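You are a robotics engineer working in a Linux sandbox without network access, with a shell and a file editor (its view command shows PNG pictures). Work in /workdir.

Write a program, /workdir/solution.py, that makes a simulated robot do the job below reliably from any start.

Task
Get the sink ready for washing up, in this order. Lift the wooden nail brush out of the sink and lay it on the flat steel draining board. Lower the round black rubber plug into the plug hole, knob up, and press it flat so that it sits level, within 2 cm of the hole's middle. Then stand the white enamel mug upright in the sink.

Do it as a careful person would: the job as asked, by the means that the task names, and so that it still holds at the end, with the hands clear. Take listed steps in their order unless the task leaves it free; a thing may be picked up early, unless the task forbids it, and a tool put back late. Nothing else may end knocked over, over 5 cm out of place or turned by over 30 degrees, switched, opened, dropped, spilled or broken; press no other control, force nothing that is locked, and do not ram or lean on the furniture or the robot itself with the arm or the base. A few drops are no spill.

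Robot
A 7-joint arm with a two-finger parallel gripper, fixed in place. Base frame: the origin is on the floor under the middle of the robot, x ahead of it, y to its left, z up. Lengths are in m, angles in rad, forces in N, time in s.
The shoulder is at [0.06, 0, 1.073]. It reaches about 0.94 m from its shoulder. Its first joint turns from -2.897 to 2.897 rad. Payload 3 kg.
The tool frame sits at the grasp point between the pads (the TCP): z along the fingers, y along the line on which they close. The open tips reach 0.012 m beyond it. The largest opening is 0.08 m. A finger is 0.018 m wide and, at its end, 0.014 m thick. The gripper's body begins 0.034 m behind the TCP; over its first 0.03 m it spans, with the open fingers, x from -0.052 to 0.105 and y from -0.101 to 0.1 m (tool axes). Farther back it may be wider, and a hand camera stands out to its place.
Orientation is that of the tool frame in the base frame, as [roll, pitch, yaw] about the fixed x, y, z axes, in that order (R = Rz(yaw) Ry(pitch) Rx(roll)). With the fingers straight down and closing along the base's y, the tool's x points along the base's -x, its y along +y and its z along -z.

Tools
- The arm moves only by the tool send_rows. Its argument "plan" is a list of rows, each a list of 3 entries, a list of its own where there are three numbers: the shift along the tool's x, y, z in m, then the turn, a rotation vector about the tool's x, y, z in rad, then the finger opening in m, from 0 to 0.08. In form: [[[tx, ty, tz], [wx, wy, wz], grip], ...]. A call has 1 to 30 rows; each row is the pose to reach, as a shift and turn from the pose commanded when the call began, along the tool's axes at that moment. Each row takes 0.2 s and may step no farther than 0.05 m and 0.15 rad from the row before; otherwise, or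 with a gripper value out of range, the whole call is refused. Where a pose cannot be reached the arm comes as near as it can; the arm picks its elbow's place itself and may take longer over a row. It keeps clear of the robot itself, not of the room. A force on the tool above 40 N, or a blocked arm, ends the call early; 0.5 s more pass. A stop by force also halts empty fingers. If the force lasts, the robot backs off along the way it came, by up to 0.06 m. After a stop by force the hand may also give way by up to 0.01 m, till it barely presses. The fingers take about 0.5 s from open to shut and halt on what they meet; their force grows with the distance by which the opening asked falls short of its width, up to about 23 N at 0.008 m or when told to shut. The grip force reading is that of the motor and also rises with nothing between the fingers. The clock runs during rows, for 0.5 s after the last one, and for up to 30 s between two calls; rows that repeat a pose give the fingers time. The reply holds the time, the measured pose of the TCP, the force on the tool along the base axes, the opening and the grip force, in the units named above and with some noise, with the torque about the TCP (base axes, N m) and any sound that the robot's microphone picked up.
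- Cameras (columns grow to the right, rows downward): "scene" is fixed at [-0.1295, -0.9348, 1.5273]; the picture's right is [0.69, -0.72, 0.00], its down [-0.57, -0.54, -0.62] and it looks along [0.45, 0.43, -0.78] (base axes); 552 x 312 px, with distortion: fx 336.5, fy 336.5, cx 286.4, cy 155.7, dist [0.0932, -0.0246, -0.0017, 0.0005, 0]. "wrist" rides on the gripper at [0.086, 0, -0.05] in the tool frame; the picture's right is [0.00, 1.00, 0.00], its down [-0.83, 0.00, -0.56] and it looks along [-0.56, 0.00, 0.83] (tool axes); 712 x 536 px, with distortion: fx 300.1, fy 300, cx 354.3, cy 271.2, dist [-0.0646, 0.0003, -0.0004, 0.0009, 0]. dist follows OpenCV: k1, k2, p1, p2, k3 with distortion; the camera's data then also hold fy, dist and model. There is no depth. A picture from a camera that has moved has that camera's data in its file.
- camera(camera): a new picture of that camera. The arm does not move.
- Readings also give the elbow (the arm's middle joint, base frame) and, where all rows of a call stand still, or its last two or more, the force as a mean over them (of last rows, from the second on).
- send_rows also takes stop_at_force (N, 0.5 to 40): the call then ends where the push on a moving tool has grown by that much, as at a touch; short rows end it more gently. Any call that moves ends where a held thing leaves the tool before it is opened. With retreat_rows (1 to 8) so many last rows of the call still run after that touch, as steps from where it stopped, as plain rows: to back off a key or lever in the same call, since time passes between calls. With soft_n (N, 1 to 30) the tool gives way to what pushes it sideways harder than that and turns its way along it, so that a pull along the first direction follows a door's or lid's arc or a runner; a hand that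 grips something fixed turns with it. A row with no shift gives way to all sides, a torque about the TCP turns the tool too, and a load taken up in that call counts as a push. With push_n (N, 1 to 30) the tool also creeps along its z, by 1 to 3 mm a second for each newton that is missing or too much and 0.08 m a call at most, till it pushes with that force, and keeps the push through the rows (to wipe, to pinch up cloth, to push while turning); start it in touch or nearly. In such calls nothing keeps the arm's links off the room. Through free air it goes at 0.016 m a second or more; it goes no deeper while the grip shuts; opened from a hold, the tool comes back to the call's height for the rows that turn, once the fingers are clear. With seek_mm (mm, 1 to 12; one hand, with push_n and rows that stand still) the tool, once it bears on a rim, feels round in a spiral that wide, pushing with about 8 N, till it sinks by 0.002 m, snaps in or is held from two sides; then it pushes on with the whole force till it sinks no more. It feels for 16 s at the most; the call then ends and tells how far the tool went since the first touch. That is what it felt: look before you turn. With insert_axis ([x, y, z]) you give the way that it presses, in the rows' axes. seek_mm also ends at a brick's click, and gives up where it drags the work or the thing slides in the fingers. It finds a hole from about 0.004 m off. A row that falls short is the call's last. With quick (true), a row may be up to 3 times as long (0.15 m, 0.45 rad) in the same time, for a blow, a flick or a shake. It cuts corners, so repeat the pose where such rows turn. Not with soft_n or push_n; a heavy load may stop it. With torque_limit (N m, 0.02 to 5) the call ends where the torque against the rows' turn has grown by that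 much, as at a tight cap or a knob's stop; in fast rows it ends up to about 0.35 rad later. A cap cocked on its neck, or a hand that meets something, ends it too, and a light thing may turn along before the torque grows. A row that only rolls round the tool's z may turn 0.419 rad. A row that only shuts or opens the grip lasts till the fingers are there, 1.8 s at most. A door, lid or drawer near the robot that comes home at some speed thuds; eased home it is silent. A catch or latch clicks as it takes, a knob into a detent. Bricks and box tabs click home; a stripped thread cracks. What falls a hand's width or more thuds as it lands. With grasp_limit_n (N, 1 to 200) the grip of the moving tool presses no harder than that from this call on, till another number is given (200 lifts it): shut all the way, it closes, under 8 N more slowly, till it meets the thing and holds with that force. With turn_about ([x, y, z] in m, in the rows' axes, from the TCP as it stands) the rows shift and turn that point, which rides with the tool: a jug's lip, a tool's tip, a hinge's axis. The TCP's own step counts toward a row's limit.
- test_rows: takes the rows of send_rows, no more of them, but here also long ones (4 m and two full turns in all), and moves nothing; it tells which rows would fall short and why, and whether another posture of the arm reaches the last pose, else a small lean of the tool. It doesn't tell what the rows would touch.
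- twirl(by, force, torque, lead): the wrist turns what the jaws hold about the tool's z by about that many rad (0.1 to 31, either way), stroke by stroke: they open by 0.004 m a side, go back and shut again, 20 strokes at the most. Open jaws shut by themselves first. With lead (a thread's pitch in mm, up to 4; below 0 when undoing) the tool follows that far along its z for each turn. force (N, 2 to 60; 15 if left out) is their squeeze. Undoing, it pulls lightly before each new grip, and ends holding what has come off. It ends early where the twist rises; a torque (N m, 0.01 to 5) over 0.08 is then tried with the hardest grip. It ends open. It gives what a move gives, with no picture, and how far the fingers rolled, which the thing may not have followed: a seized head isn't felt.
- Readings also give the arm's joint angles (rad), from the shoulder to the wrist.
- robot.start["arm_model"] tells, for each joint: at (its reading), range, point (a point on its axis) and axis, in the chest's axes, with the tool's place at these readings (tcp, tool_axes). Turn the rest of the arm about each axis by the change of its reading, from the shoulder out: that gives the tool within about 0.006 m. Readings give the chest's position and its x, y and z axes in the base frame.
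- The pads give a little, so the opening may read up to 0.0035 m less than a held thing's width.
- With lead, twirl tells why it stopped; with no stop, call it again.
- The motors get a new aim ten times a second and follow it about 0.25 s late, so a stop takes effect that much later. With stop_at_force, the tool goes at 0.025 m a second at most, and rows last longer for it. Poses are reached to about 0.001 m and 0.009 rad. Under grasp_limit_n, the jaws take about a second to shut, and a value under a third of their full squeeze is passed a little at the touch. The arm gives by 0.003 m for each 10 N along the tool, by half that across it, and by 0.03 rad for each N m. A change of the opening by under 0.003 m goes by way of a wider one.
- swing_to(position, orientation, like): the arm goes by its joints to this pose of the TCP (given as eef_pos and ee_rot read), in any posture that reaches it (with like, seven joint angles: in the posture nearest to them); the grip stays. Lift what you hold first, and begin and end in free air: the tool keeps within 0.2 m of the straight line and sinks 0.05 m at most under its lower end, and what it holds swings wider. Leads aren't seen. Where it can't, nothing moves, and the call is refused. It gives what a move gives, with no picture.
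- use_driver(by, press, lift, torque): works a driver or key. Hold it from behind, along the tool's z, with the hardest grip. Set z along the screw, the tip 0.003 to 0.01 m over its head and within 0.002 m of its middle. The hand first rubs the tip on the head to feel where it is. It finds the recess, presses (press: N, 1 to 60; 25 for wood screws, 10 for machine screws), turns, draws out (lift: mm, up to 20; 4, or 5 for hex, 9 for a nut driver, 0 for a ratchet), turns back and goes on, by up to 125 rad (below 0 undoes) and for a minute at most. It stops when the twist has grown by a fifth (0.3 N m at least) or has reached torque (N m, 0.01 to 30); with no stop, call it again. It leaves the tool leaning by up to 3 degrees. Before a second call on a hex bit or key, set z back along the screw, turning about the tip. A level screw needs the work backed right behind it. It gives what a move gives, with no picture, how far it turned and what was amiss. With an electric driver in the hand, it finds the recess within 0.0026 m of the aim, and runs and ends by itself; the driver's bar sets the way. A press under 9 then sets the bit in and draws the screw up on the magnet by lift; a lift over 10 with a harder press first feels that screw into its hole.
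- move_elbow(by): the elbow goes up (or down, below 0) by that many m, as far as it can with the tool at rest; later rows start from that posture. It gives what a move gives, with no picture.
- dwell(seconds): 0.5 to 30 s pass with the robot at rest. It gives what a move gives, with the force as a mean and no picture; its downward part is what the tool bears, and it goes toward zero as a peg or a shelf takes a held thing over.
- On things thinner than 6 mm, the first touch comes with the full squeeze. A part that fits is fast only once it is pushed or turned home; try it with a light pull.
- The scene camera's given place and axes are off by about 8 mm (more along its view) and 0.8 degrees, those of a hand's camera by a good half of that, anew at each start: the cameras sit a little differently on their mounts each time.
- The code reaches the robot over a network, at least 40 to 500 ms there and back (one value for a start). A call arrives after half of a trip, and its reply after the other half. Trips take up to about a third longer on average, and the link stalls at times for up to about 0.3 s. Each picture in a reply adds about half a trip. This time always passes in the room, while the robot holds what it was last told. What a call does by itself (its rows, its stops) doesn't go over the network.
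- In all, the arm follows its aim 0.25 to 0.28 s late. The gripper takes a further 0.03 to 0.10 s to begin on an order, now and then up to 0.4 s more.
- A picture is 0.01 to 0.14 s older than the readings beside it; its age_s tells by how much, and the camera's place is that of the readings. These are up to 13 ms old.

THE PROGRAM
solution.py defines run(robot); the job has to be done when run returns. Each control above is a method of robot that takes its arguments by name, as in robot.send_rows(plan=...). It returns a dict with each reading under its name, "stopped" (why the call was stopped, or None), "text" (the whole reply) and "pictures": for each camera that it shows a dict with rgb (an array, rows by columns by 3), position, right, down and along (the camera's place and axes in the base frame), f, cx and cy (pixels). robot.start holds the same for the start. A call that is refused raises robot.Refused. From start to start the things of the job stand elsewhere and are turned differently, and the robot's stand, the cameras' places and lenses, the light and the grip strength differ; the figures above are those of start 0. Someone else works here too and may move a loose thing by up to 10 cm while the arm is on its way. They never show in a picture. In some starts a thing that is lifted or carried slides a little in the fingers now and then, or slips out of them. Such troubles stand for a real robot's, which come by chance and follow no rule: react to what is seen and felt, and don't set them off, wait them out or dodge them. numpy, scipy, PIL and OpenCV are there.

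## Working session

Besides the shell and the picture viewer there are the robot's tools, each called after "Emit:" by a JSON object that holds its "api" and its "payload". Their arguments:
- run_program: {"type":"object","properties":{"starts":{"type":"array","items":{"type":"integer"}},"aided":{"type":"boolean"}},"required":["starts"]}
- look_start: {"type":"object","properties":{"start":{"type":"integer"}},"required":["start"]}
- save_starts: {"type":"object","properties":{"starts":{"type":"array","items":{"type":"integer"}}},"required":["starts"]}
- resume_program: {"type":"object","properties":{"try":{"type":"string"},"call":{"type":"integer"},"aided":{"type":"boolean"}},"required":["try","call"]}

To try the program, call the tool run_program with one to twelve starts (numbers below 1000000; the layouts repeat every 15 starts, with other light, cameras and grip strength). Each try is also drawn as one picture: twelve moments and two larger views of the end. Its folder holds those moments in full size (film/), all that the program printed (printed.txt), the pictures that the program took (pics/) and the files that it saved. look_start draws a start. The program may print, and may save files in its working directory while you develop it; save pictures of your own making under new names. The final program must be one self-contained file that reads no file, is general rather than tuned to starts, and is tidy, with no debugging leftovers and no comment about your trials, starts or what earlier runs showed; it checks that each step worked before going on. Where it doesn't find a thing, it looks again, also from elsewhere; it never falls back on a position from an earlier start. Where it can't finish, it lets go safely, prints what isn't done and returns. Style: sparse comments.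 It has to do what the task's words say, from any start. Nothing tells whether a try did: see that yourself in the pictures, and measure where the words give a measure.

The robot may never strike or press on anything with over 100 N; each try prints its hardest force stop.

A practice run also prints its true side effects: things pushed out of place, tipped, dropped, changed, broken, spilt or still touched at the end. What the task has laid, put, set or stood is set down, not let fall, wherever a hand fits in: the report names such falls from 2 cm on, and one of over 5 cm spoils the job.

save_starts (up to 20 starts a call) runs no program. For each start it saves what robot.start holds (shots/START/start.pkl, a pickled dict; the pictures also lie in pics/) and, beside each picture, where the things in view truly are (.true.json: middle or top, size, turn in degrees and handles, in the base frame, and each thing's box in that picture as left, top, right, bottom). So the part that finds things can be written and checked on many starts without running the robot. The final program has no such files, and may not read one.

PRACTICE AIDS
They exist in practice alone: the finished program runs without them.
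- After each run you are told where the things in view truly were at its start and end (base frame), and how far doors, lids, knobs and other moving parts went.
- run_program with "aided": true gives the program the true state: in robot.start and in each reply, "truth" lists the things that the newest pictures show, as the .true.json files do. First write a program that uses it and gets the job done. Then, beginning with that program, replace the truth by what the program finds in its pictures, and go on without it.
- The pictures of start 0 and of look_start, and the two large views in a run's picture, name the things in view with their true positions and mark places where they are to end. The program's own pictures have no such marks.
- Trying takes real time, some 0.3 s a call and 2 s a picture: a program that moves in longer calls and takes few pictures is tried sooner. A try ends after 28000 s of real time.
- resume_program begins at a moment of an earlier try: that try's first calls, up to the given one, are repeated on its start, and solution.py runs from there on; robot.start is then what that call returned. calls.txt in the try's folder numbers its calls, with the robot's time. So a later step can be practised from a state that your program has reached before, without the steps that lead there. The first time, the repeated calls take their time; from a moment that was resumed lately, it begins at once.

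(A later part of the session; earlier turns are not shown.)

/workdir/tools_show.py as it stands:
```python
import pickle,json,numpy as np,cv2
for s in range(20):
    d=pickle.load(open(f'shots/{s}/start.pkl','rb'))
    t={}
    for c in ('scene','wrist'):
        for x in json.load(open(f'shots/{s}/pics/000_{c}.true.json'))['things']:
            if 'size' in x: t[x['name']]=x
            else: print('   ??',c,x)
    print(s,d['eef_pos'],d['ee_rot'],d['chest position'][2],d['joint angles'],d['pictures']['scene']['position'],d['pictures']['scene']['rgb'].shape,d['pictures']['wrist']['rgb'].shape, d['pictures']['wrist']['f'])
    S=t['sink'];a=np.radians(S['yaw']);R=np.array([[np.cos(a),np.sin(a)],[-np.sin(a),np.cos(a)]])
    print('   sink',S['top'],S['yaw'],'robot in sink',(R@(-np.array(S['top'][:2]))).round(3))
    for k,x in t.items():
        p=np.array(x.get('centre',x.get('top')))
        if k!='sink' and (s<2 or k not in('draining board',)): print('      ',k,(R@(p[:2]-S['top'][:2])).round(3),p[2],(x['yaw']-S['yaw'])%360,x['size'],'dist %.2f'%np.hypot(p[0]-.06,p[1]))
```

```bash
cd /workdir; python3 -c "
import pickle,cv2,numpy as np
ims=[]
for s in (5,6,13,3):
    d=pickle.load(open(f'shots/{s}/start.pkl','rb'))
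    im=d['pictures']['scene']['rgb'][:,:,::-1]
    im=cv2.resize(im,None,fx=1.75,fy=1.75,interpolation=cv2.INTER_CUBIC)
    ims.append(im)
cv2.imwrite('/tmp/a.png',np.vstack([np.hstack(ims[:2]),np.hstack(ims[2:])]))
for s in range(20):
    d=pickle.load(open(f'shots/{s}/start.pkl','rb'))
    p=d['pictures']['wrist'];q=d['pictures']['scene']
    print(s,p['f'],p['fy'],p['cx'],p['cy'],p['dist'],(p['position']-d['eef_pos']).round(4),p['along'],q['f'],q['dist'])
"
```

```text
0 300.1 300.0 354.3 271.2 [-0.0646  0.0003 -0.0004  0.0009  0.    ] [-0.0866 -0.0001  0.0507] [ 5.625e-01  5.000e-04 -8.267e-01] 336.5 [ 0.0932 -0.0246 -0.0017  0.0005  0.    ]
1 300.1 300.0 354.3 271.2 [-0.0646  0.0003 -0.0004  0.0009  0.    ] [-0.0869 -0.0002  0.0505] [ 0.5629  0.0021 -0.8266] 366.1 [ 0.0932 -0.0246 -0.0017  0.0005  0.    ]
2 300.1 300.0 354.3 271.2 [-0.0646  0.0003 -0.0004  0.0009  0.    ] [-0.0858 -0.0005  0.0508] [ 5.620e-01  3.000e-04 -8.271e-01] 416.1 [ 0.0932 -0.0246 -0.0017  0.0005  0.    ]
3 300.1 300.0 354.3 271.2 [-0.0646  0.0003 -0.0004  0.0009  0.    ] [-0.0862  0.0004  0.0509] [ 5.621e-01 -7.000e-04 -8.271e-01] 235.8 [ 0.0932 -0.0246 -0.0017  0.0005  0.    ]
4 300.1 300.0 354.3 271.2 [-0.0646  0.0003 -0.0004  0.0009  0.    ] [-0.0863  0.0006  0.0507] [ 5.623e-01 -3.000e-04 -8.269e-01] 306.9 [ 0.0932 -0.0246 -0.0017  0.0005  0.    ]
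5 300.1 300.0 354.3 271.2 [-0.0646  0.0003 -0.0004  0.0009  0.    ] [-0.0869  0.0001  0.0508] [ 5.623e-01 -5.000e-04 -8.269e-01] 314.7 [ 0.0932 -0.0246 -0.0017  0.0005  0.    ]
6 300.1 300.0 354.3 271.2 [-0.0646  0.0003 -0.0004  0.0009  0.    ] [-0.0866 -0.0001  0.0507] [ 0.5615  0.0025 -0.8275] 416.1 [ 0.0932 -0.0246 -0.0017  0.0005  0.    ]
7 300.1 300.0 354.3 271.2 [-0.0646  0.0003 -0.0004  0.0009  0.    ] [-0.0866  0.0002  0.0508] [ 5.629e-01  7.000e-04 -8.265e-01] 416.1 [ 0.0932 -0.0246 -0.0017  0.0005  0.    ]
8 300.1 300.0 354.3 271.2 [-0.0646  0.0003 -0.0004  0.0009  0.    ] [-0.0865  0.0003  0.0508] [ 0.5637 -0.0018 -0.8261] 305.1 [ 0.0932 -0.0246 -0.0017  0.0005  0.    ]
9 300.1 300.0 354.3 271.2 [-0.0646  0.0003 -0.0004  0.0009  0.    ] [-0.0865 -0.0005  0.0505] [ 5.640e-01 -2.000e-04 -8.257e-01] 252.5 [ 0.0932 -0.0246 -0.0017  0.0005  0.    ]
10 300.1 300.0 354.3 271.2 [-0.0646  0.0003 -0.0004  0.0009  0.    ] [-0.0856  0.0001  0.0506] [ 5.619e-01 -4.000e-04 -8.271e-01] 412.9 [ 0.0932 -0.0246 -0.0017  0.0005  0.    ]
11 300.1 300.0 354.3 271.2 [-0.0646  0.0003 -0.0004  0.0009  0.    ] [-0.0857  0.0002  0.0508] [ 5.623e-01 -8.000e-04 -8.269e-01] 278.2 [ 0.0932 -0.0246 -0.0017  0.0005  0.    ]
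12 300.1 300.0 354.3 271.2 [-0.0646  0.0003 -0.0004  0.0009  0.    ] [-0.0868  0.0005  0.0502] [ 5.611e-01 -3.000e-04 -8.277e-01] 326.8 [ 0.0932 -0.0246 -0.0017  0.0005  0.    ]
13 300.1 300.0 354.3 271.2 [-0.0646  0.0003 -0.0004  0.0009  0.    ] [-0.0859 -0.0007  0.0507] [ 5.619e-01  4.000e-04 -8.273e-01] 348.2 [ 0.0932 -0.0246 -0.0017  0.0005  0.    ]
14 300.1 300.0 354.3 271.2 [-0.0646  0.0003 -0.0004  0.0009  0.    ] [-0.0857  0.0003  0.0507] [ 0.5615  0.0012 -0.8275] 320.3 [ 0.0932 -0.0246 -0.0017  0.0005  0.    ]
15 300.1 300.0 354.3 271.2 [-0.0646  0.0003 -0.0004  0.0009  0.    ] [-0.0857  0.0004  0.0505] [ 0.5616 -0.001  -0.8274] 339.6 [ 0.0932 -0.0246 -0.0017  0.0005  0.    ]
16 300.1 300.0 354.3 271.2 [-0.0646  0.0003 -0.0004  0.0009  0.    ] [-0.0865 -0.0007  0.0507] [ 5.621e-01 -4.000e-04 -8.271e-01] 316.8 [ 0.0932 -0.0246 -0.0017  0.0005  0.    ]
17 300.1 300.0 354.3 271.2 [-0.0646  0.0003 -0.0004  0.0009  0.    ] [-0.0859 -0.0005  0.0507] [ 5.635e-01 -8.000e-04 -8.261e-01] 368.4 [ 0.0932 -0.0246 -0.0017  0.0005  0.    ]
18 300.1 300.0 354.3 271.2 [-0.0646  0.0003 -0.0004  0.0009  0.    ] [-0.0862  0.0004  0.0506] [ 5.608e-01  3.000e-04 -8.280e-01] 373.7 [ 0.0932 -0.0246 -0.0017  0.0005  0.    ]
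19 300.1 300.0 354.3 271.2 [-0.0646  0.0003 -0.0004  0.0009  0.    ] [-0.0859  0.0004  0.0507] [ 0.562  -0.0015 -0.8271] 296.6 [ 0.0932 -0.0246 -0.0017  0.0005  0.    ]
```

View /tmp/a.png

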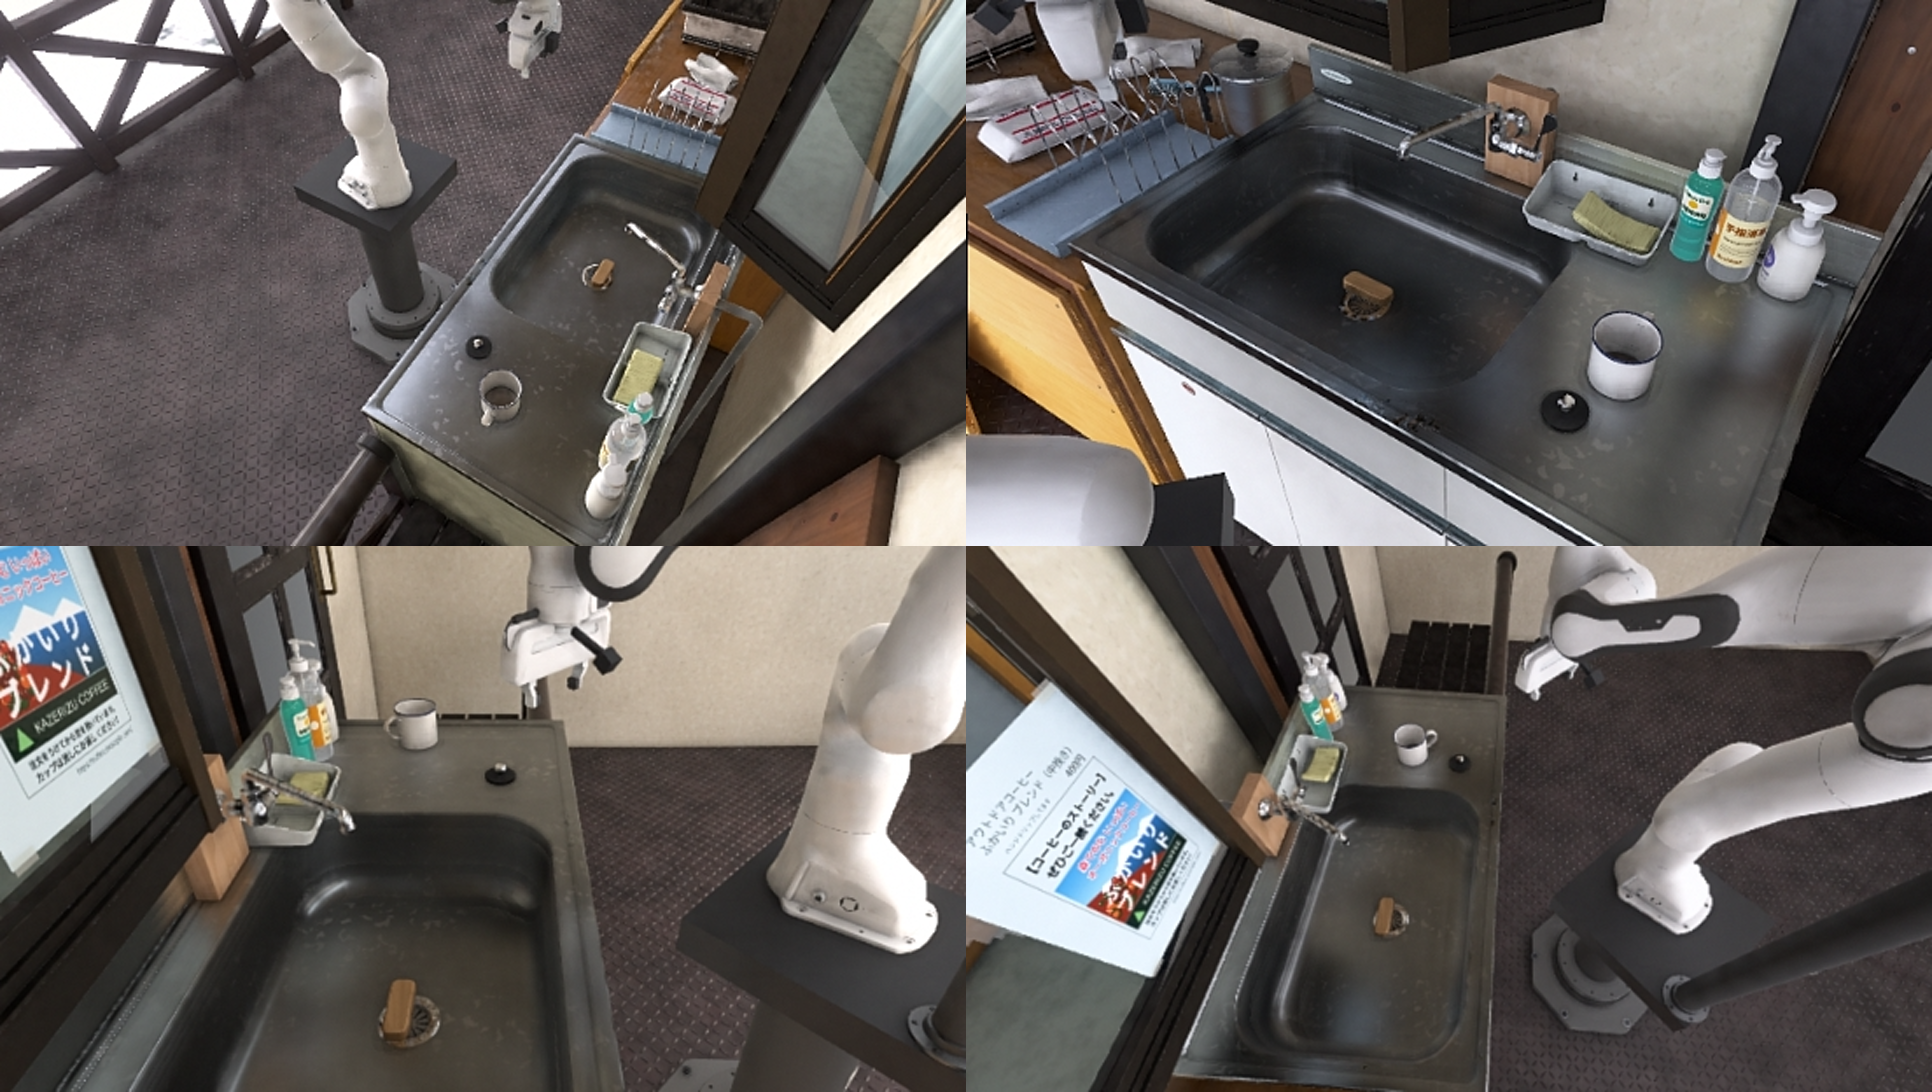

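```bash
mkdir -p /workdir/dev; cd /workdir; mv tools_show.py dev/; cat > dev/lib.py <<'E'
import pickle,json,numpy as np,cv2,glob,os
def truth(s):
    t={}
    for c in ('scene','wrist'):
        for x in json.load(open(f'/workdir/shots/{s}/pics/000_{c}.true.json'))['things']: t[x['name']]=x
    return t
def start(s): return pickle.load(open(f'/workdir/shots/{s}/start.pkl','rb'))
def sinkframe(t):
    S=t['sink'];a=np.radians(S['yaw'])
    R=np.array([[np.cos(a),-np.sin(a),0],[np.sin(a),np.cos(a),0],[0,0,1]])
    return R,np.array([S['top'][0],S['top'][1],0])
def proj(p,X):
    d=X-np.asarray(p['position'])
    z=d@np.asarray(p['along']);zz=np.maximum(z,1e-3)
    x=d@np.asarray(p['right'])/zz;y=d@np.asarray(p['down'])/zz
    k1,k2,p1,p2,k3=p['dist'];r2=x*x+y*y
    g=1+k1*r2+k2*r2*r2
    u=p['f']*(x*g+2*p1*x*y+p2*(r2+2*x*x))+p['cx'];v=p['fy']*(y*g+p1*(r2+2*y*y)+2*p2*x*y)+p['cy']
    bad=(z<0.01)|(r2>3.5)
    return np.stack([np.where(bad,-1e4,u),np.where(bad,-1e4,v)],-1)
def ray(p,uv):
    K=np.array([[p['f'],0,p['cx']],[0,p['fy'],p['cy']],[0,0,1]])
    n=cv2.undistortPointsIter(np.array(uv,float).reshape(-1,1,2),K,np.array(p['dist'],float),None,None,(3,50,1e-9)).reshape(-1,2)
    d=n[:,:1]*np.asarray(p['right'])+n[:,1:]*np.asarray(p['down'])+np.asarray(p['along'])
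    return d/np.linalg.norm(d,axis=1,keepdims=True)
def ortho(p,R,o,z,ur=(-0.45,0.8),vr=(-0.35,0.4),res=0.001):
    U,V=np.meshgrid(np.arange(ur[0],ur[1],res),np.arange(vr[1],vr[0],-res))
    X=np.stack([U,V,np.full_like(U,z)],-1)@R.T+o
    m=proj(p,X).astype(np.float32)
    im=cv2.remap(p['rgb'],m[...,0],m[...,1],cv2.INTER_CUBIC)
    h,w=p['rgb'].shape[:2]
    ok=(m[...,0]>0)&(m[...,0]<w-1)&(m[...,1]>0)&(m[...,1]<h-1)
    return im,ok
def tri(obs):
    A=np.zeros((3,3));b=np.zeros(3)
    for o,d in obs:
        M=np.eye(3)-np.outer(d,d);A+=M;b+=M@o
    x=np.linalg.solve(A,b)
    return x,[round(float(np.linalg.norm(np.cross(x-o,d))),4) for o,d in obs]
E
cat > dev/o1.py <<'E'
from lib import *
ims=[];oks=[]
for s in range(20):
    d=start(s);R,o=sinkframe(truth(s))
    for c in ('scene','wrist'):
        im,ok=ortho(d['pictures'][c],R,o,0.794)
        ims.append(np.where(ok[...,None],im,np.nan).astype(np.float32))
m=np.nan_to_num(np.nanmedian(np.array(ims),0))
m=(255*(m/255)**0.6).astype(np.uint8)
for u in np.arange(-0.4,0.8,0.1):
    x=int(round((u+0.45)*1000));cv2.line(m,(x,0),(x,12),(255,255,0));cv2.putText(m,'%.1f'%u,(x,25),0,0.4,(255,255,0))
for v in np.arange(-0.3,0.4,0.1):
    y=int(round((0.4-v)*1000));cv2.line(m,(0,y),(12,y),(255,255,0));cv2.putText(m,'%.1f'%v,(14,y),0,0.4,(255,255,0))
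cv2.imwrite('/tmp/a.png',m[:,:,::-1])
# spout tip, window corners
def T(L):
    obs=[]
    for s,(x,y) in L:
        d=start(s);R,o=sinkframe(truth(s));p=d['pictures']['scene']
        obs.append((R.T@(p['position']-o),R.T@ray(p,[(x/1.75,y/1.75)])[0]))
    return tri(obs)
print('tip',T([(5,(630,230)),(6,(1402-966,155)),(13,(350,830-546)),(3,(1345-966,843-546))]))
E
cd dev; python3 o1.py 2>/dev/null
```

```text
tip (array([0.04575999, 0.05608807, 0.92367382]), [0.0037, 0.0167, 0.0087, 0.0077])
```

View /tmp/a.png

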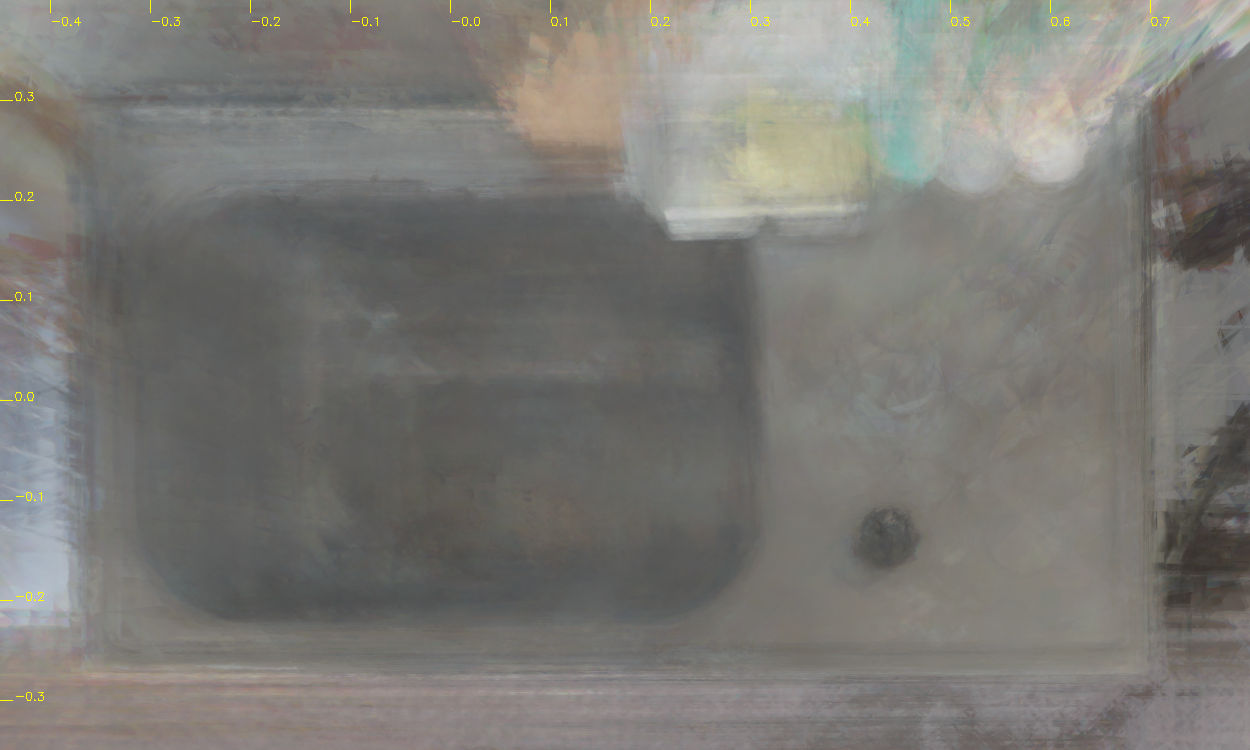

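```bash
cd /workdir; cat > dev/explore1.py <<'E'
import numpy as np, pickle, time
from scipy.spatial.transform import Rotation as Rot

def tool_R(h, pitch=0.0):
    R = Rot.from_euler('z', h).as_matrix() @ np.diag([-1.0, 1.0, -1.0])
    return R @ Rot.from_euler('y', pitch).as_matrix()

class Arm:
    def __init__(s, robot):
        s.r = robot; s.take(robot.start); s.grip = 0.08; s.log=[]
    def take(s, rep):
        s.rep = rep
        s.p = np.array(rep['eef_pos']); s.R = Rot.from_euler('xyz', rep['ee_rot']).as_matrix()
    def go(s, p, R=None, grip=None, step=0.04, hold=1, **kw):
        R = s.R if R is None else R
        if grip is not None: s.grip = grip
        d = s.R.T @ (np.array(p) - s.p); w = Rot.from_matrix(s.R.T @ R).as_rotvec()
        n = int(max(1, np.ceil(np.linalg.norm(d) / step), np.ceil(np.linalg.norm(w) / 0.13)))
        rows = [[list(d * k / n), list(w * k / n), s.grip] for k in range(1, n + 1)]
        rows += [rows[-1]] * hold
        s.take(s.r.send_rows(plan=rows, **kw))
        print('go', np.round(p, 4), s.rep['eef_pos'], s.rep['stopped'], s.rep['time_s'], list(s.rep.get('pictures', {})), s.rep['joint angles'], s.rep['contact_force'],s.rep['opening'])
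        return s.rep
    def snap(s,tag):
        rep = s.r.camera(camera='wrist')
        s.log.append((tag,rep))
        return rep

def run(robot):
    t = {x['name']: x for x in robot.start['truth']}
    a = Arm(robot)
    psi = np.radians(t['sink']['yaw']); o = np.array(t['sink']['top']) * [1, 1, 0]
    Rs = Rot.from_euler('z', psi).as_matrix()
    W = lambda u, v, z: o + Rs @ [u, v, z]
    S = lambda p: Rs.T @ (np.array(p) - o)
    hv = psi + np.pi / 2
    a.go(W(0.2, -0.18, 1.08), tool_R(hv)); print(a.rep['text']); a.snap('mid'); print(a.log[-1][1]['text'])
    a.go(W(0.48, -0.12, 1.0), tool_R(hv)); a.snap('board')
    pl = S(t['sink plug']['centre']); mg = S(t['enamel mug']['centre'])
    a.go(W(mg[0], mg[1], 0.97), tool_R(hv)); a.snap('mug')
    a.go(W(pl[0], pl[1], 0.92), tool_R(hv)); a.snap('plug')
    a.go(W(pl[0], pl[1], 0.86), tool_R(hv)); a.snap('plug')
    a.go(W(pl[0], pl[1], 0.84), tool_R(hv)); a.snap('plug')
    a.go(W(pl[0], pl[1], 0.98), tool_R(hv))
    a.go(W(0.0, -0.16, 1.0), tool_R(hv)); a.snap('sink')
    a.go(W(0.0, -0.2, 0.95), tool_R(hv,-0.6)); a.snap('tap')
    a.go(W(-0.1, -0.2, 0.97), tool_R(hv-0.5,-0.6)); a.snap('tap')
    a.go(W(0.2, -0.2, 0.97), tool_R(hv+0.5,-0.6)); a.snap('tap')
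    a.go(W(0.0, -0.10, 0.97), tool_R(hv))
    a.go(W(0.0, -0.08, 0.80), tool_R(hv)); a.snap('brush')
    a.go(W(0.0, -0.06, 0.72), tool_R(hv)); a.snap('brush')
    a.go(W(0.0, -0.06, 0.72), tool_R(hv),grip=0.0,hold=4); a.snap('shut')
    a.go(W(0.0, -0.06, 0.72), tool_R(hv),grip=0.03,hold=4); a.snap('half')
    a.go(W(0.0, -0.10, 0.80), tool_R(hv),grip=0.08)
    a.go(W(0.0, -0.10, 1.0), tool_R(hv))
    pickle.dump(a.log, open('log.pkl', 'wb'))
E
cp dev/explore1.py solution.py
```

```text
(no output)
```

Emit:
{"api": "run_program", "payload": {"starts": [0], "aided": true}}

```text
start 0: the program ran to its end; ended at 35 s after 32 calls; force stops 0; side effects: none; picture: runs/002_start0/film.png
truly, at the start (base frame, m): nail brush middle [0.585, -0.379, 0.657], turned -135.0 degrees; draining board top [0.191, -0.693, 0.794], turned -135.0 degrees; sink plug middle [0.177, -0.594, 0.808], turned -135.0 degrees; plug hole top [0.577, -0.371, 0.632], turned -135.0 degrees; enamel mug middle [0.09, -0.709, 0.834], turned -62.0 degrees; sink top [0.585, -0.379, 0.64], turned -135.0 degrees
truly, at the end (base frame, m): nail brush middle [0.585, -0.379, 0.657], turned -135.0 degrees; draining board top [0.191, -0.693, 0.794], turned -135.0 degrees; sink plug middle [0.177, -0.594, 0.808], turned -135.0 degrees; plug hole top [0.577, -0.371, 0.632], turned -135.0 degrees; enamel mug middle [0.09, -0.709, 0.834], turned -62.0 degrees; sink top [0.585, -0.379, 0.64], turned -135.0 degrees; tap spout middle [0.603, -0.532, 0.961], turned to 0.0 degrees (shut 0.0, open 40.0); tap lever middle [0.578, -0.664, 0.928], turned to -0.0 degrees (shut 0.0, open 80.0)
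truly, parts that move: tap spout turns from 0 (shut) to 40 (open) degrees: 0 at the start, 0 to 0 on the way, 0 at the end; tap lever turns from 0 (shut) to 80 (open) degrees: -0 at the start, -0 to -0 on the way, -0 at the end; sink drawer slides from 0 (shut) to 330 (open) mm: 0 at the start, 0 to 0 on the way, 0 at the end; hand gel pump slides from 0 (shut) to 12 (open) mm: -0 at the start, -0 to -0 on the way, -0 at the end; foam soap pump slides from 0 (shut) to 14 (open) mm: -0 at the start, -0 to -0 on the way, -0 at the end
t axes: [[1.0, 0.0001, 0.0], [-0.0001, 1.0, 0.0], [0.0, 0.0, 1.0]]
taken
go [ 0.1607 -0.6336  1.    ] [0.1591, -0.6322, 0.9977] None 4.8 [] [-1.676, 0.356, 0.29, 1.798, -0.117, 1.004, -0.557] [0.5, -0.5, 0.0] 0.0801
go [ 0.09  -0.709  0.97 ] [0.0915, -0.7079, 0.9713] None 6.3 [] [-1.7, 0.602, 0.222, 1.477, -0.14, 1.08, -0.667] [0.6, -0.5, 0.8] 0.0801
go [ 0.177 -0.594  0.92 ] [0.1769, -0.5949, 0.9194] None 8.0 [] [-1.644, 0.374, 0.281, 1.997, -0.147, 0.789, -0.494] [1.1, 0.6, -0.5] 0.0801
go [ 0.177 -0.594  0.86 ] [0.1763, -0.5938, 0.8609] None 9.2 [] [-1.616, 0.476, 0.243, 2.011, -0.182, 0.672, -0.471] [0.5, -0.5, 0.3] 0.0801
go [ 0.177 -0.594  0.84 ] [0.177, -0.5933, 0.8405] None 10.3 [] [-1.602, 0.517, 0.229, 2.009, -0.194, 0.634, -0.463] [-0.2, 0.6, -0.4] 0.0801
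go [ 0.177 -0.594  0.98 ] [0.1769, -0.5961, 0.9811] None 11.9 [] [-1.653, 0.284, 0.293, 1.946, -0.099, 0.93, -0.525] [-0.4, -0.1, 0.4] 0.0801
go [ 0.4719 -0.2659  1.    ] [0.4716, -0.2656, 1.0002] None 15.1 [] [-1.299, -0.106, 0.721, 2.358, 0.093, 0.866, 0.145] [0.6, 0.2, -0.4] 0.0801
go [ 0.4436 -0.2376  0.95  ] [0.4435, -0.2376, 0.9478] None 17.0 [] [-1.473, -0.215, 1.014, 2.878, 0.127, -0.194, 0.239] [0.1, -0.6, -0.6] 0.0801
go [ 0.5143 -0.1669  0.97  ] [0.5144, -0.1654, 0.9696] None 18.8 [] [-1.641, -0.71, 1.508, 2.616, 0.426, 0.361, 0.841] [0.9, -0.3, -0.9] 0.0801
go [ 0.3022 -0.379   0.97  ] [0.303, -0.3789, 0.971] None 21.8 [] [-0.08, -0.422, -1.004, 2.779, 0.398, 0.197, -1.208] [-0.2, 0.4, 0.0] 0.0801
go [ 0.5143 -0.3083  0.97  ] [0.5135, -0.314, 0.9701] None 24.6 [] [-0.257, 0.141, -0.353, 2.18, 0.063, 0.826, 0.138] [-0.1, 0.1, 0.2] 0.0801
go [ 0.5284 -0.3224  0.8   ] [0.529, -0.3214, 0.7997] None 27.2 [] [-0.335, 0.534, -0.25, 2.133, 0.258, 0.503, 0.01] [1.1, -0.1, 1.1] 0.0801
go [ 0.5426 -0.3366  0.72  ] [0.5419, -0.3347, 0.72] None 28.6 [] [-0.398, 0.759, -0.183, 1.993, 0.311, 0.415, -0.031] [-0.2, -0.2, 0.6] 0.0801
go [ 0.5426 -0.3366  0.72  ] [0.5428, -0.3365, 0.7199] None 30.3 [] [-0.407, 0.763, -0.18, 1.983, 0.309, 0.429, -0.04] [0.3, -0.4, 0.0] 0.0002
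go [ 0.5426 -0.3366  0.72  ] [0.5428, -0.3365, 0.7199] None 31.9 [] [-0.407, 0.761, -0.178, 1.988, 0.311, 0.415, -0.042] [-0.2, 0.1, 1.0] 0.0299
go [ 0.5143 -0.3083  0.8   ] [0.5134, -0.3093, 0.8005] None 33.4 [] [-0.33, 0.492, -0.246, 2.208, 0.262, 0.464, 0.003] [0.2, -1.1, 0.2] 0.0802
go [ 0.5143 -0.3083  1.    ] [0.5188, -0.3066, 0.9991] None 35.2 [] [-0.237, 0.099, -0.358, 2.149, 0.045, 0.901, 0.171] [-0.3, -0.5, -0.7] 0.0802
```

```bash
cd /workdir; ls -R runs/002_start0 | head -80; head -40 runs/002_start0/printed.txt; cat runs/002_start0/calls.txt | cut -c1-200 | head
```

```text
runs/002_start0:
calls.txt
film
film.png
log.pkl
pics
printed.txt
solution.py

runs/002_start0/film:
00_0s.png
01_6s.png
02_6s.png
03_12s.png
04_12s.png
05_17s.png
06_17s.png
07_25s.png
08_25s.png
09_30s.png
10_30s.png
11_35s.png

runs/002_start0/pics:
000_scene.json
000_scene.png
000_wrist.json
000_wrist.png
002_wrist.json
002_wrist.png
004_wrist.json
004_wrist.png
007_wrist.json
007_wrist.png
009_wrist.json
009_wrist.png
011_wrist.json
011_wrist.png
013_wrist.json
013_wrist.png
017_wrist.json
017_wrist.png
020_wrist.json
020_wrist.png
022_wrist.json
022_wrist.png
024_wrist.json
024_wrist.png
028_wrist.json
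028_wrist.png
030_wrist.json
030_wrist.png
033_wrist.json
033_wrist.png
035_wrist.json
035_wrist.png
go [ 0.3163 -0.3931  1.08  ] [0.3176, -0.3939, 1.0803] None 2.4 [] [-1.464, -0.264, 0.447, 2.307, 0.127, 1.073, -0.307] [-0.3, -1.0, 0.6] 0.0801
time_s: 2.4
eef_pos: [0.3176, -0.3939, 1.0803]
ee_rot: [-3.14, 0.002, 2.356]
contact_force: [-0.3, -1.0, 0.6]
moment: [0.02, 0.04, -0.01]
opening: 0.0801
grasp_force: 0.0
joint angles: [-1.464, -0.264, 0.447, 2.307, 0.127, 1.073, -0.307]
elbow: [0.0922, 0.0157, 1.3988]
joints allow a turn about the tool's z of: [2.967, -3.316]
chest position: [0.0001, -0.0001, 1.0731]
chest axes: [[1.0, 0.0001, 0.0], [-0.0001, 1.0, 0.0], [0.0, 0.0, 1.0]]
taken
go [ 0.1607 -0.6336  1.    ] [0.1591, -0.6322, 0.9977] None 4.8 [] [-1.676, 0.356, 0.29, 1.798, -0.117, 1.004, -0.557] [0.5, -0.5, 0.0] 0.0801
go [ 0.09  -0.709  0.97 ] [0.0915, -0.7079, 0.9713] None 6.3 [] [-1.7, 0.602, 0.222, 1.477, -0.14, 1.08, -0.667] [0.6, -0.5, 0.8] 0.0801
go [ 0.177 -0.594  0.92 ] [0.1769, -0.5949, 0.9194] None 8.0 [] [-1.644, 0.374, 0.281, 1.997, -0.147, 0.789, -0.494] [1.1, 0.6, -0.5] 0.0801
go [ 0.177 -0.594  0.86 ] [0.1763, -0.5938, 0.8609] None 9.2 [] [-1.616, 0.476, 0.243, 2.011, -0.182, 0.672, -0.471] [0.5, -0.5, 0.3] 0.0801
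go [ 0.177 -0.594  0.84 ] [0.177, -0.5933, 0.8405] None 10.3 [] [-1.602, 0.517, 0.229, 2.009, -0.194, 0.634, -0.463] [-0.2, 0.6, -0.4] 0.0801
go [ 0.177 -0.594  0.98 ] [0.1769, -0.5961, 0.9811] None 11.9 [] [-1.653, 0.284, 0.293, 1.946, -0.099, 0.93, -0.525] [-0.4, -0.1, 0.4] 0.0801
go [ 0.4719 -0.2659  1.    ] [0.4716, -0.2656, 1.0002] None 15.1 [] [-1.299, -0.106, 0.721, 2.358, 0.093, 0.866, 0.145] [0.6, 0.2, -0.4] 0.0801
go [ 0.4436 -0.2376  0.95  ] [0.4435, -0.2376, 0.9478] None 17.0 [] [-1.473, -0.215, 1.014, 2.878, 0.127, -0.194, 0.239] [0.1, -0.6, -0.6] 0.0801
go [ 0.5143 -0.1669  0.97  ] [0.5144, -0.1654, 0.9696] None 18.8 [] [-1.641, -0.71, 1.508, 2.616, 0.426, 0.361, 0.841] [0.9, -0.3, -0.9] 0.0801
go [ 0.3022 -0.379   0.97  ] [0.303, -0.3789, 0.971] None 21.8 [] [-0.08, -0.422, -1.004, 2.779, 0.398, 0.197, -1.208] [-0.2, 0.4, 0.0] 0.0801
go [ 0.5143 -0.3083  0.97  ] [0.5135, -0.314, 0.9701] None 24.6 [] [-0.257, 0.141, -0.353, 2.18, 0.063, 0.826, 0.138] [-0.1, 0.1, 0.2] 0.0801
go [ 0.5284 -0.3224  0.8   ] [0.529, -0.3214, 0.7997] None 27.2 [] [-0.335, 0.534, -0.25, 2.133, 0.258, 0.503, 0.01] [1.1, -0.1, 1.1] 0.0801
go [ 0.5426 -0.3366  0.72  ] [0.5419, -0.3347, 0.72] None 28.6 [] [-0.398, 0.759, -0.183, 1.993, 0.311, 0.415, -0.031] [-0.2, -0.2, 0.6] 0.0801
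go [ 0.5426 -0.3366  0.72  ] [0.5428, -0.3365, 0.7199] None 30.3 [] [-0.407, 0.763, -0.18, 1.983, 0.309, 0.429, -0.04] [0.3, -0.4, 0.0] 0.0002
go [ 0.5426 -0.3366  0.72  ] [0.5428, -0.3365, 0.7199] None 31.9 [] [-0.407, 0.761, -0.178, 1.988, 0.311, 0.415, -0.042] [-0.2, 0.1, 1.0] 0.0299
go [ 0.5143 -0.3083  0.8   ] [0.5134, -0.3093, 0.8005] None 33.4 [] [-0.33, 0.492, -0.246, 2.208, 0.262, 0.464, 0.003] [0.2, -1.1, 0.2] 0.0802
go [ 0.5143 -0.3083  1.    ] [0.5188, -0.3066, 0.9991] None 35.2 [] [-0.237, 0.099, -0.358, 2.149, 0.045, 0.901, 0.171] [-0.3, -0.5, -0.7] 0.0802
1 2.4 s send_rows
2 2.4 s camera
3 4.8 s send_rows
4 4.9 s camera
5 6.3 s send_rows
6 6.3 s camera
7 8.0 s send_rows
8 8.0 s camera
9 9.2 s send_rows
10 9.3 s camera
```

View /workdir/runs/002_start0/film.png

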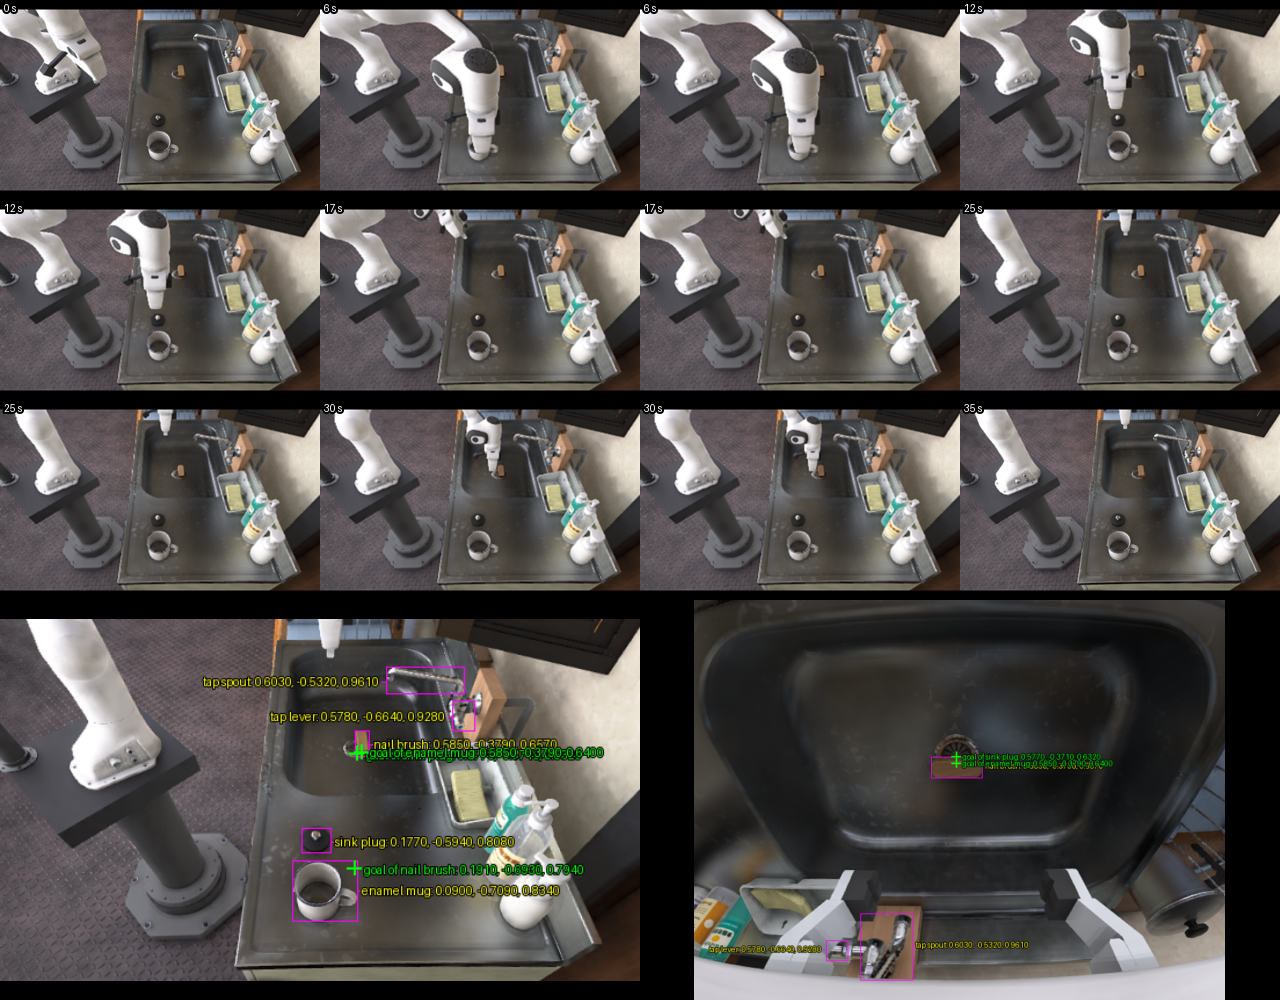

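```bash
cd /workdir; cat > dev/mont.py <<'E'
import sys,cv2,numpy as np
out=sys.argv[1];cols=int(sys.argv[2]);sc=float(sys.argv[3]);fs=sys.argv[4:]
ims=[]
for f in fs:
    im=cv2.imread(f);im=cv2.resize(im,(int(712*sc),int(536*sc)),interpolation=cv2.INTER_AREA if sc<1 else cv2.INTER_CUBIC)
    cv2.putText(im,f.split('/')[-1][:-4],(5,18),0,0.55,(0,255,255),1);ims.append(im)
while len(ims)%cols: ims.append(np.zeros_like(ims[0]))
cv2.imwrite(out,np.vstack([np.hstack(ims[i:i+cols]) for i in range(0,len(ims),cols)]))
E
cd runs/002_start0/pics; python3 /workdir/dev/mont.py /tmp/a.png 3 0.9 002_wrist.png 004_wrist.png 007_wrist.png 009_wrist.png 011_wrist.png 013_wrist.png;  python3 /workdir/dev/mont.py /tmp/b.png 3 0.9 020_wrist.png 022_wrist.png 024_wrist.png 028_wrist.png 030_wrist.png 033_wrist.png
```

```text
(no output)
```

View /tmp/a.png

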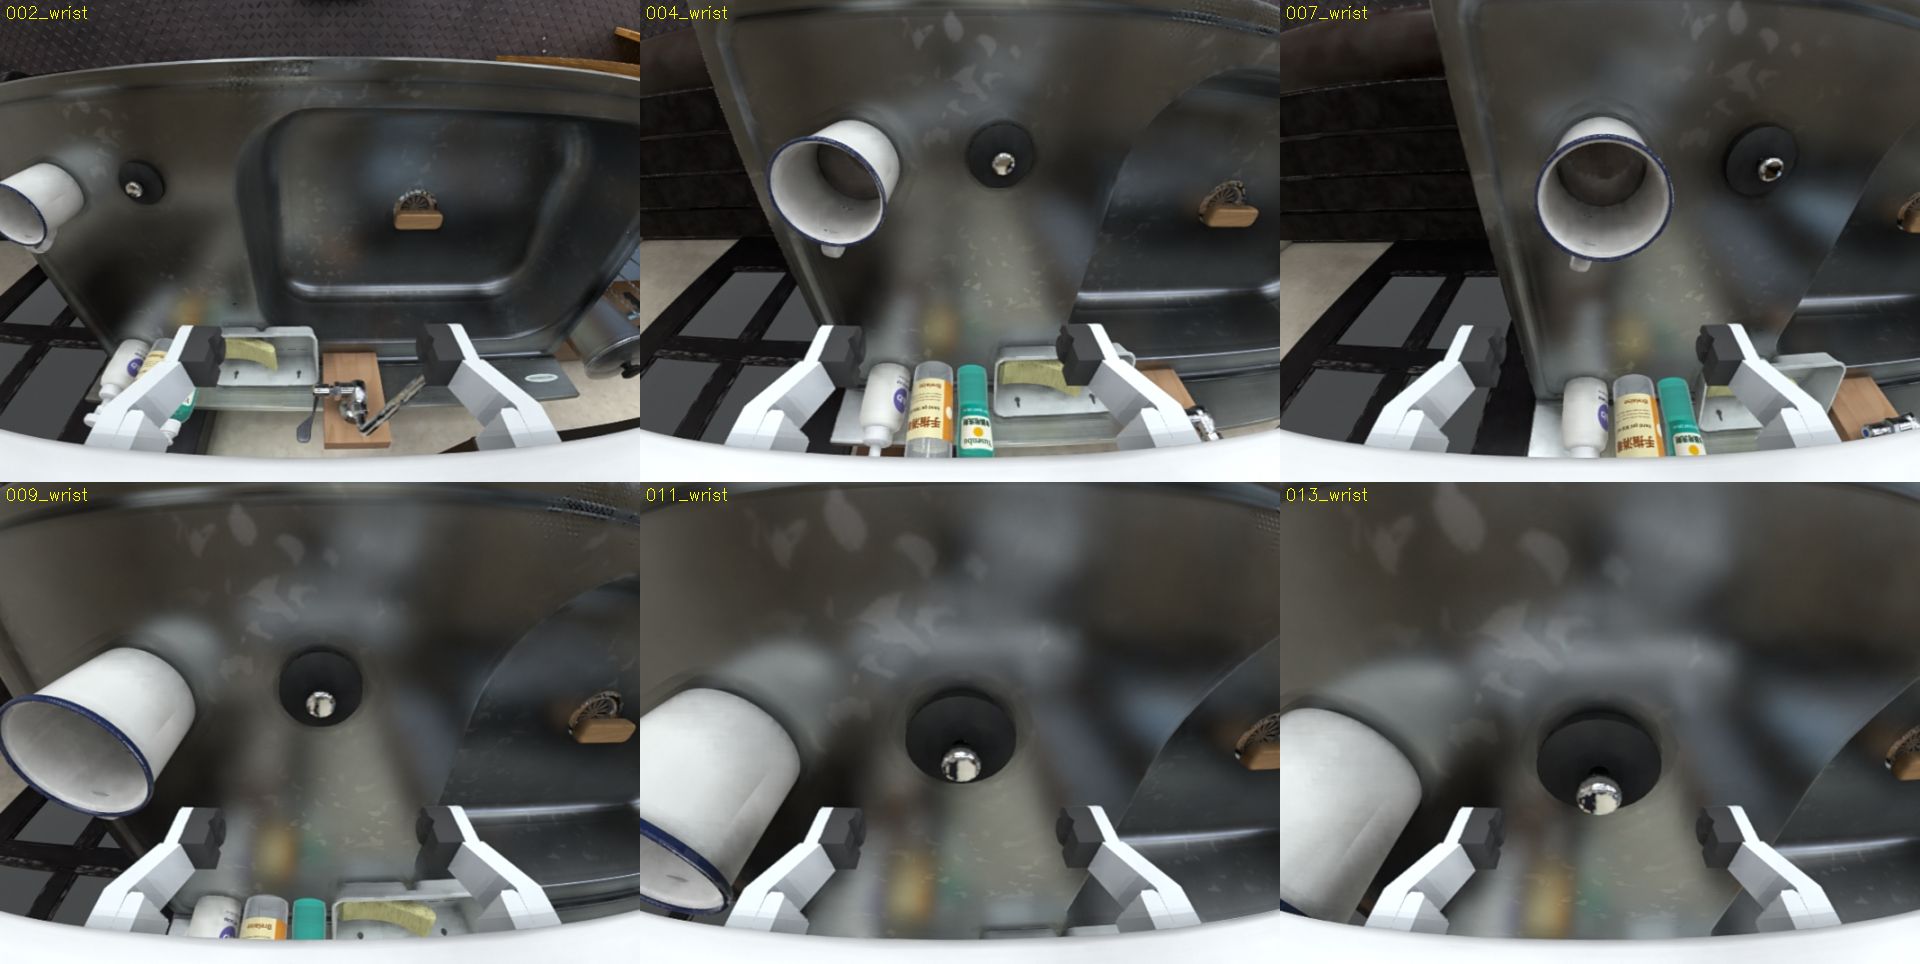

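View /tmp/b.png

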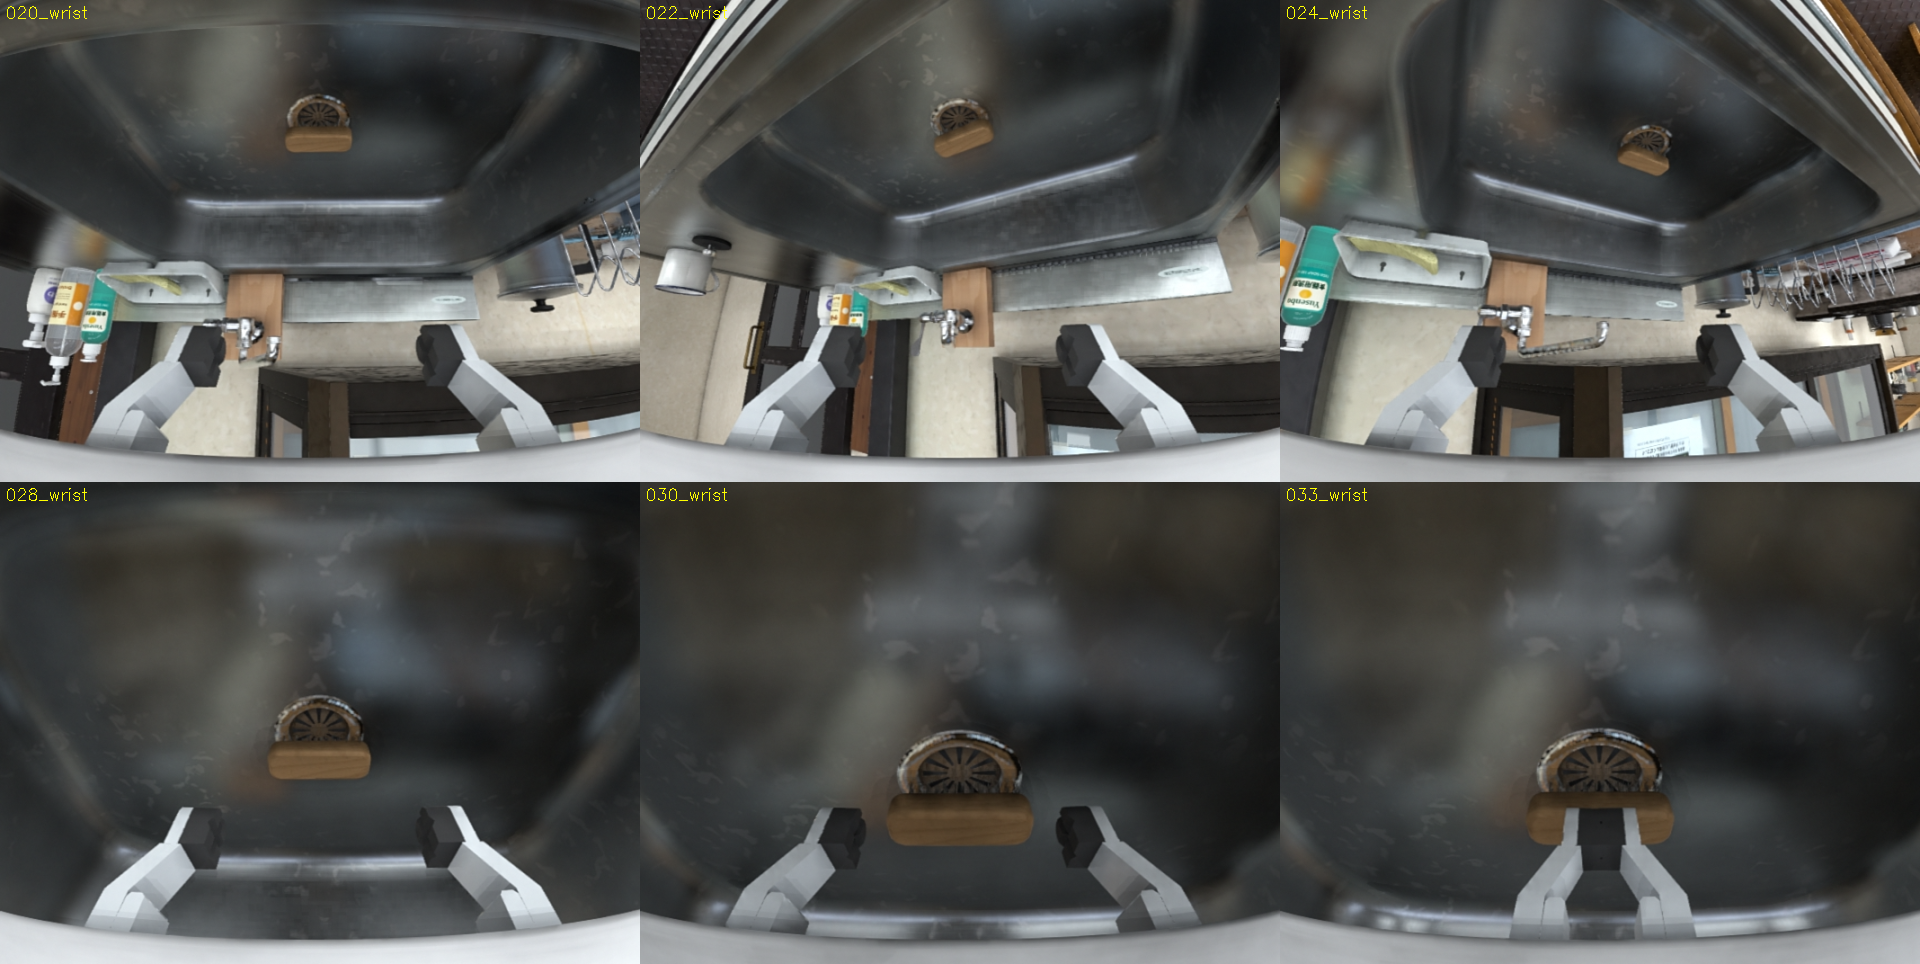

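```bash
cd /workdir/dev; cat > o2.py <<'E'
from lib import *
L=pickle.load(open('../runs/002_start0/log.pkl','rb'))
R,o=sinkframe(truth(0))
print([t for t,_ in L])
P=[r['pictures']['wrist'] for _,r in L]
ims=[]
for i in (7,8,9):
    im=P[i]['rgb'][280:520,130:530,::-1]
    im=(255*(im/255)**0.6).astype(np.uint8)
    ims.append(cv2.resize(im,None,fx=2.4,fy=2.4,interpolation=cv2.INTER_CUBIC))
im=P[0]['rgb'][280:520,230:630,::-1];im=(255*(im/255)**0.6).astype(np.uint8)
ims.append(cv2.resize(im,None,fx=2.4,fy=2.4,interpolation=cv2.INTER_CUBIC))
cv2.imwrite('/tmp/a.png',np.vstack([np.hstack(ims[:2]),np.hstack(ims[2:])]))
E
python3 o2.py
```

```text
['mid', 'board', 'mug', 'plug', 'plug', 'plug', 'sink', 'tap', 'tap', 'tap', 'brush', 'brush', 'shut', 'half']
```

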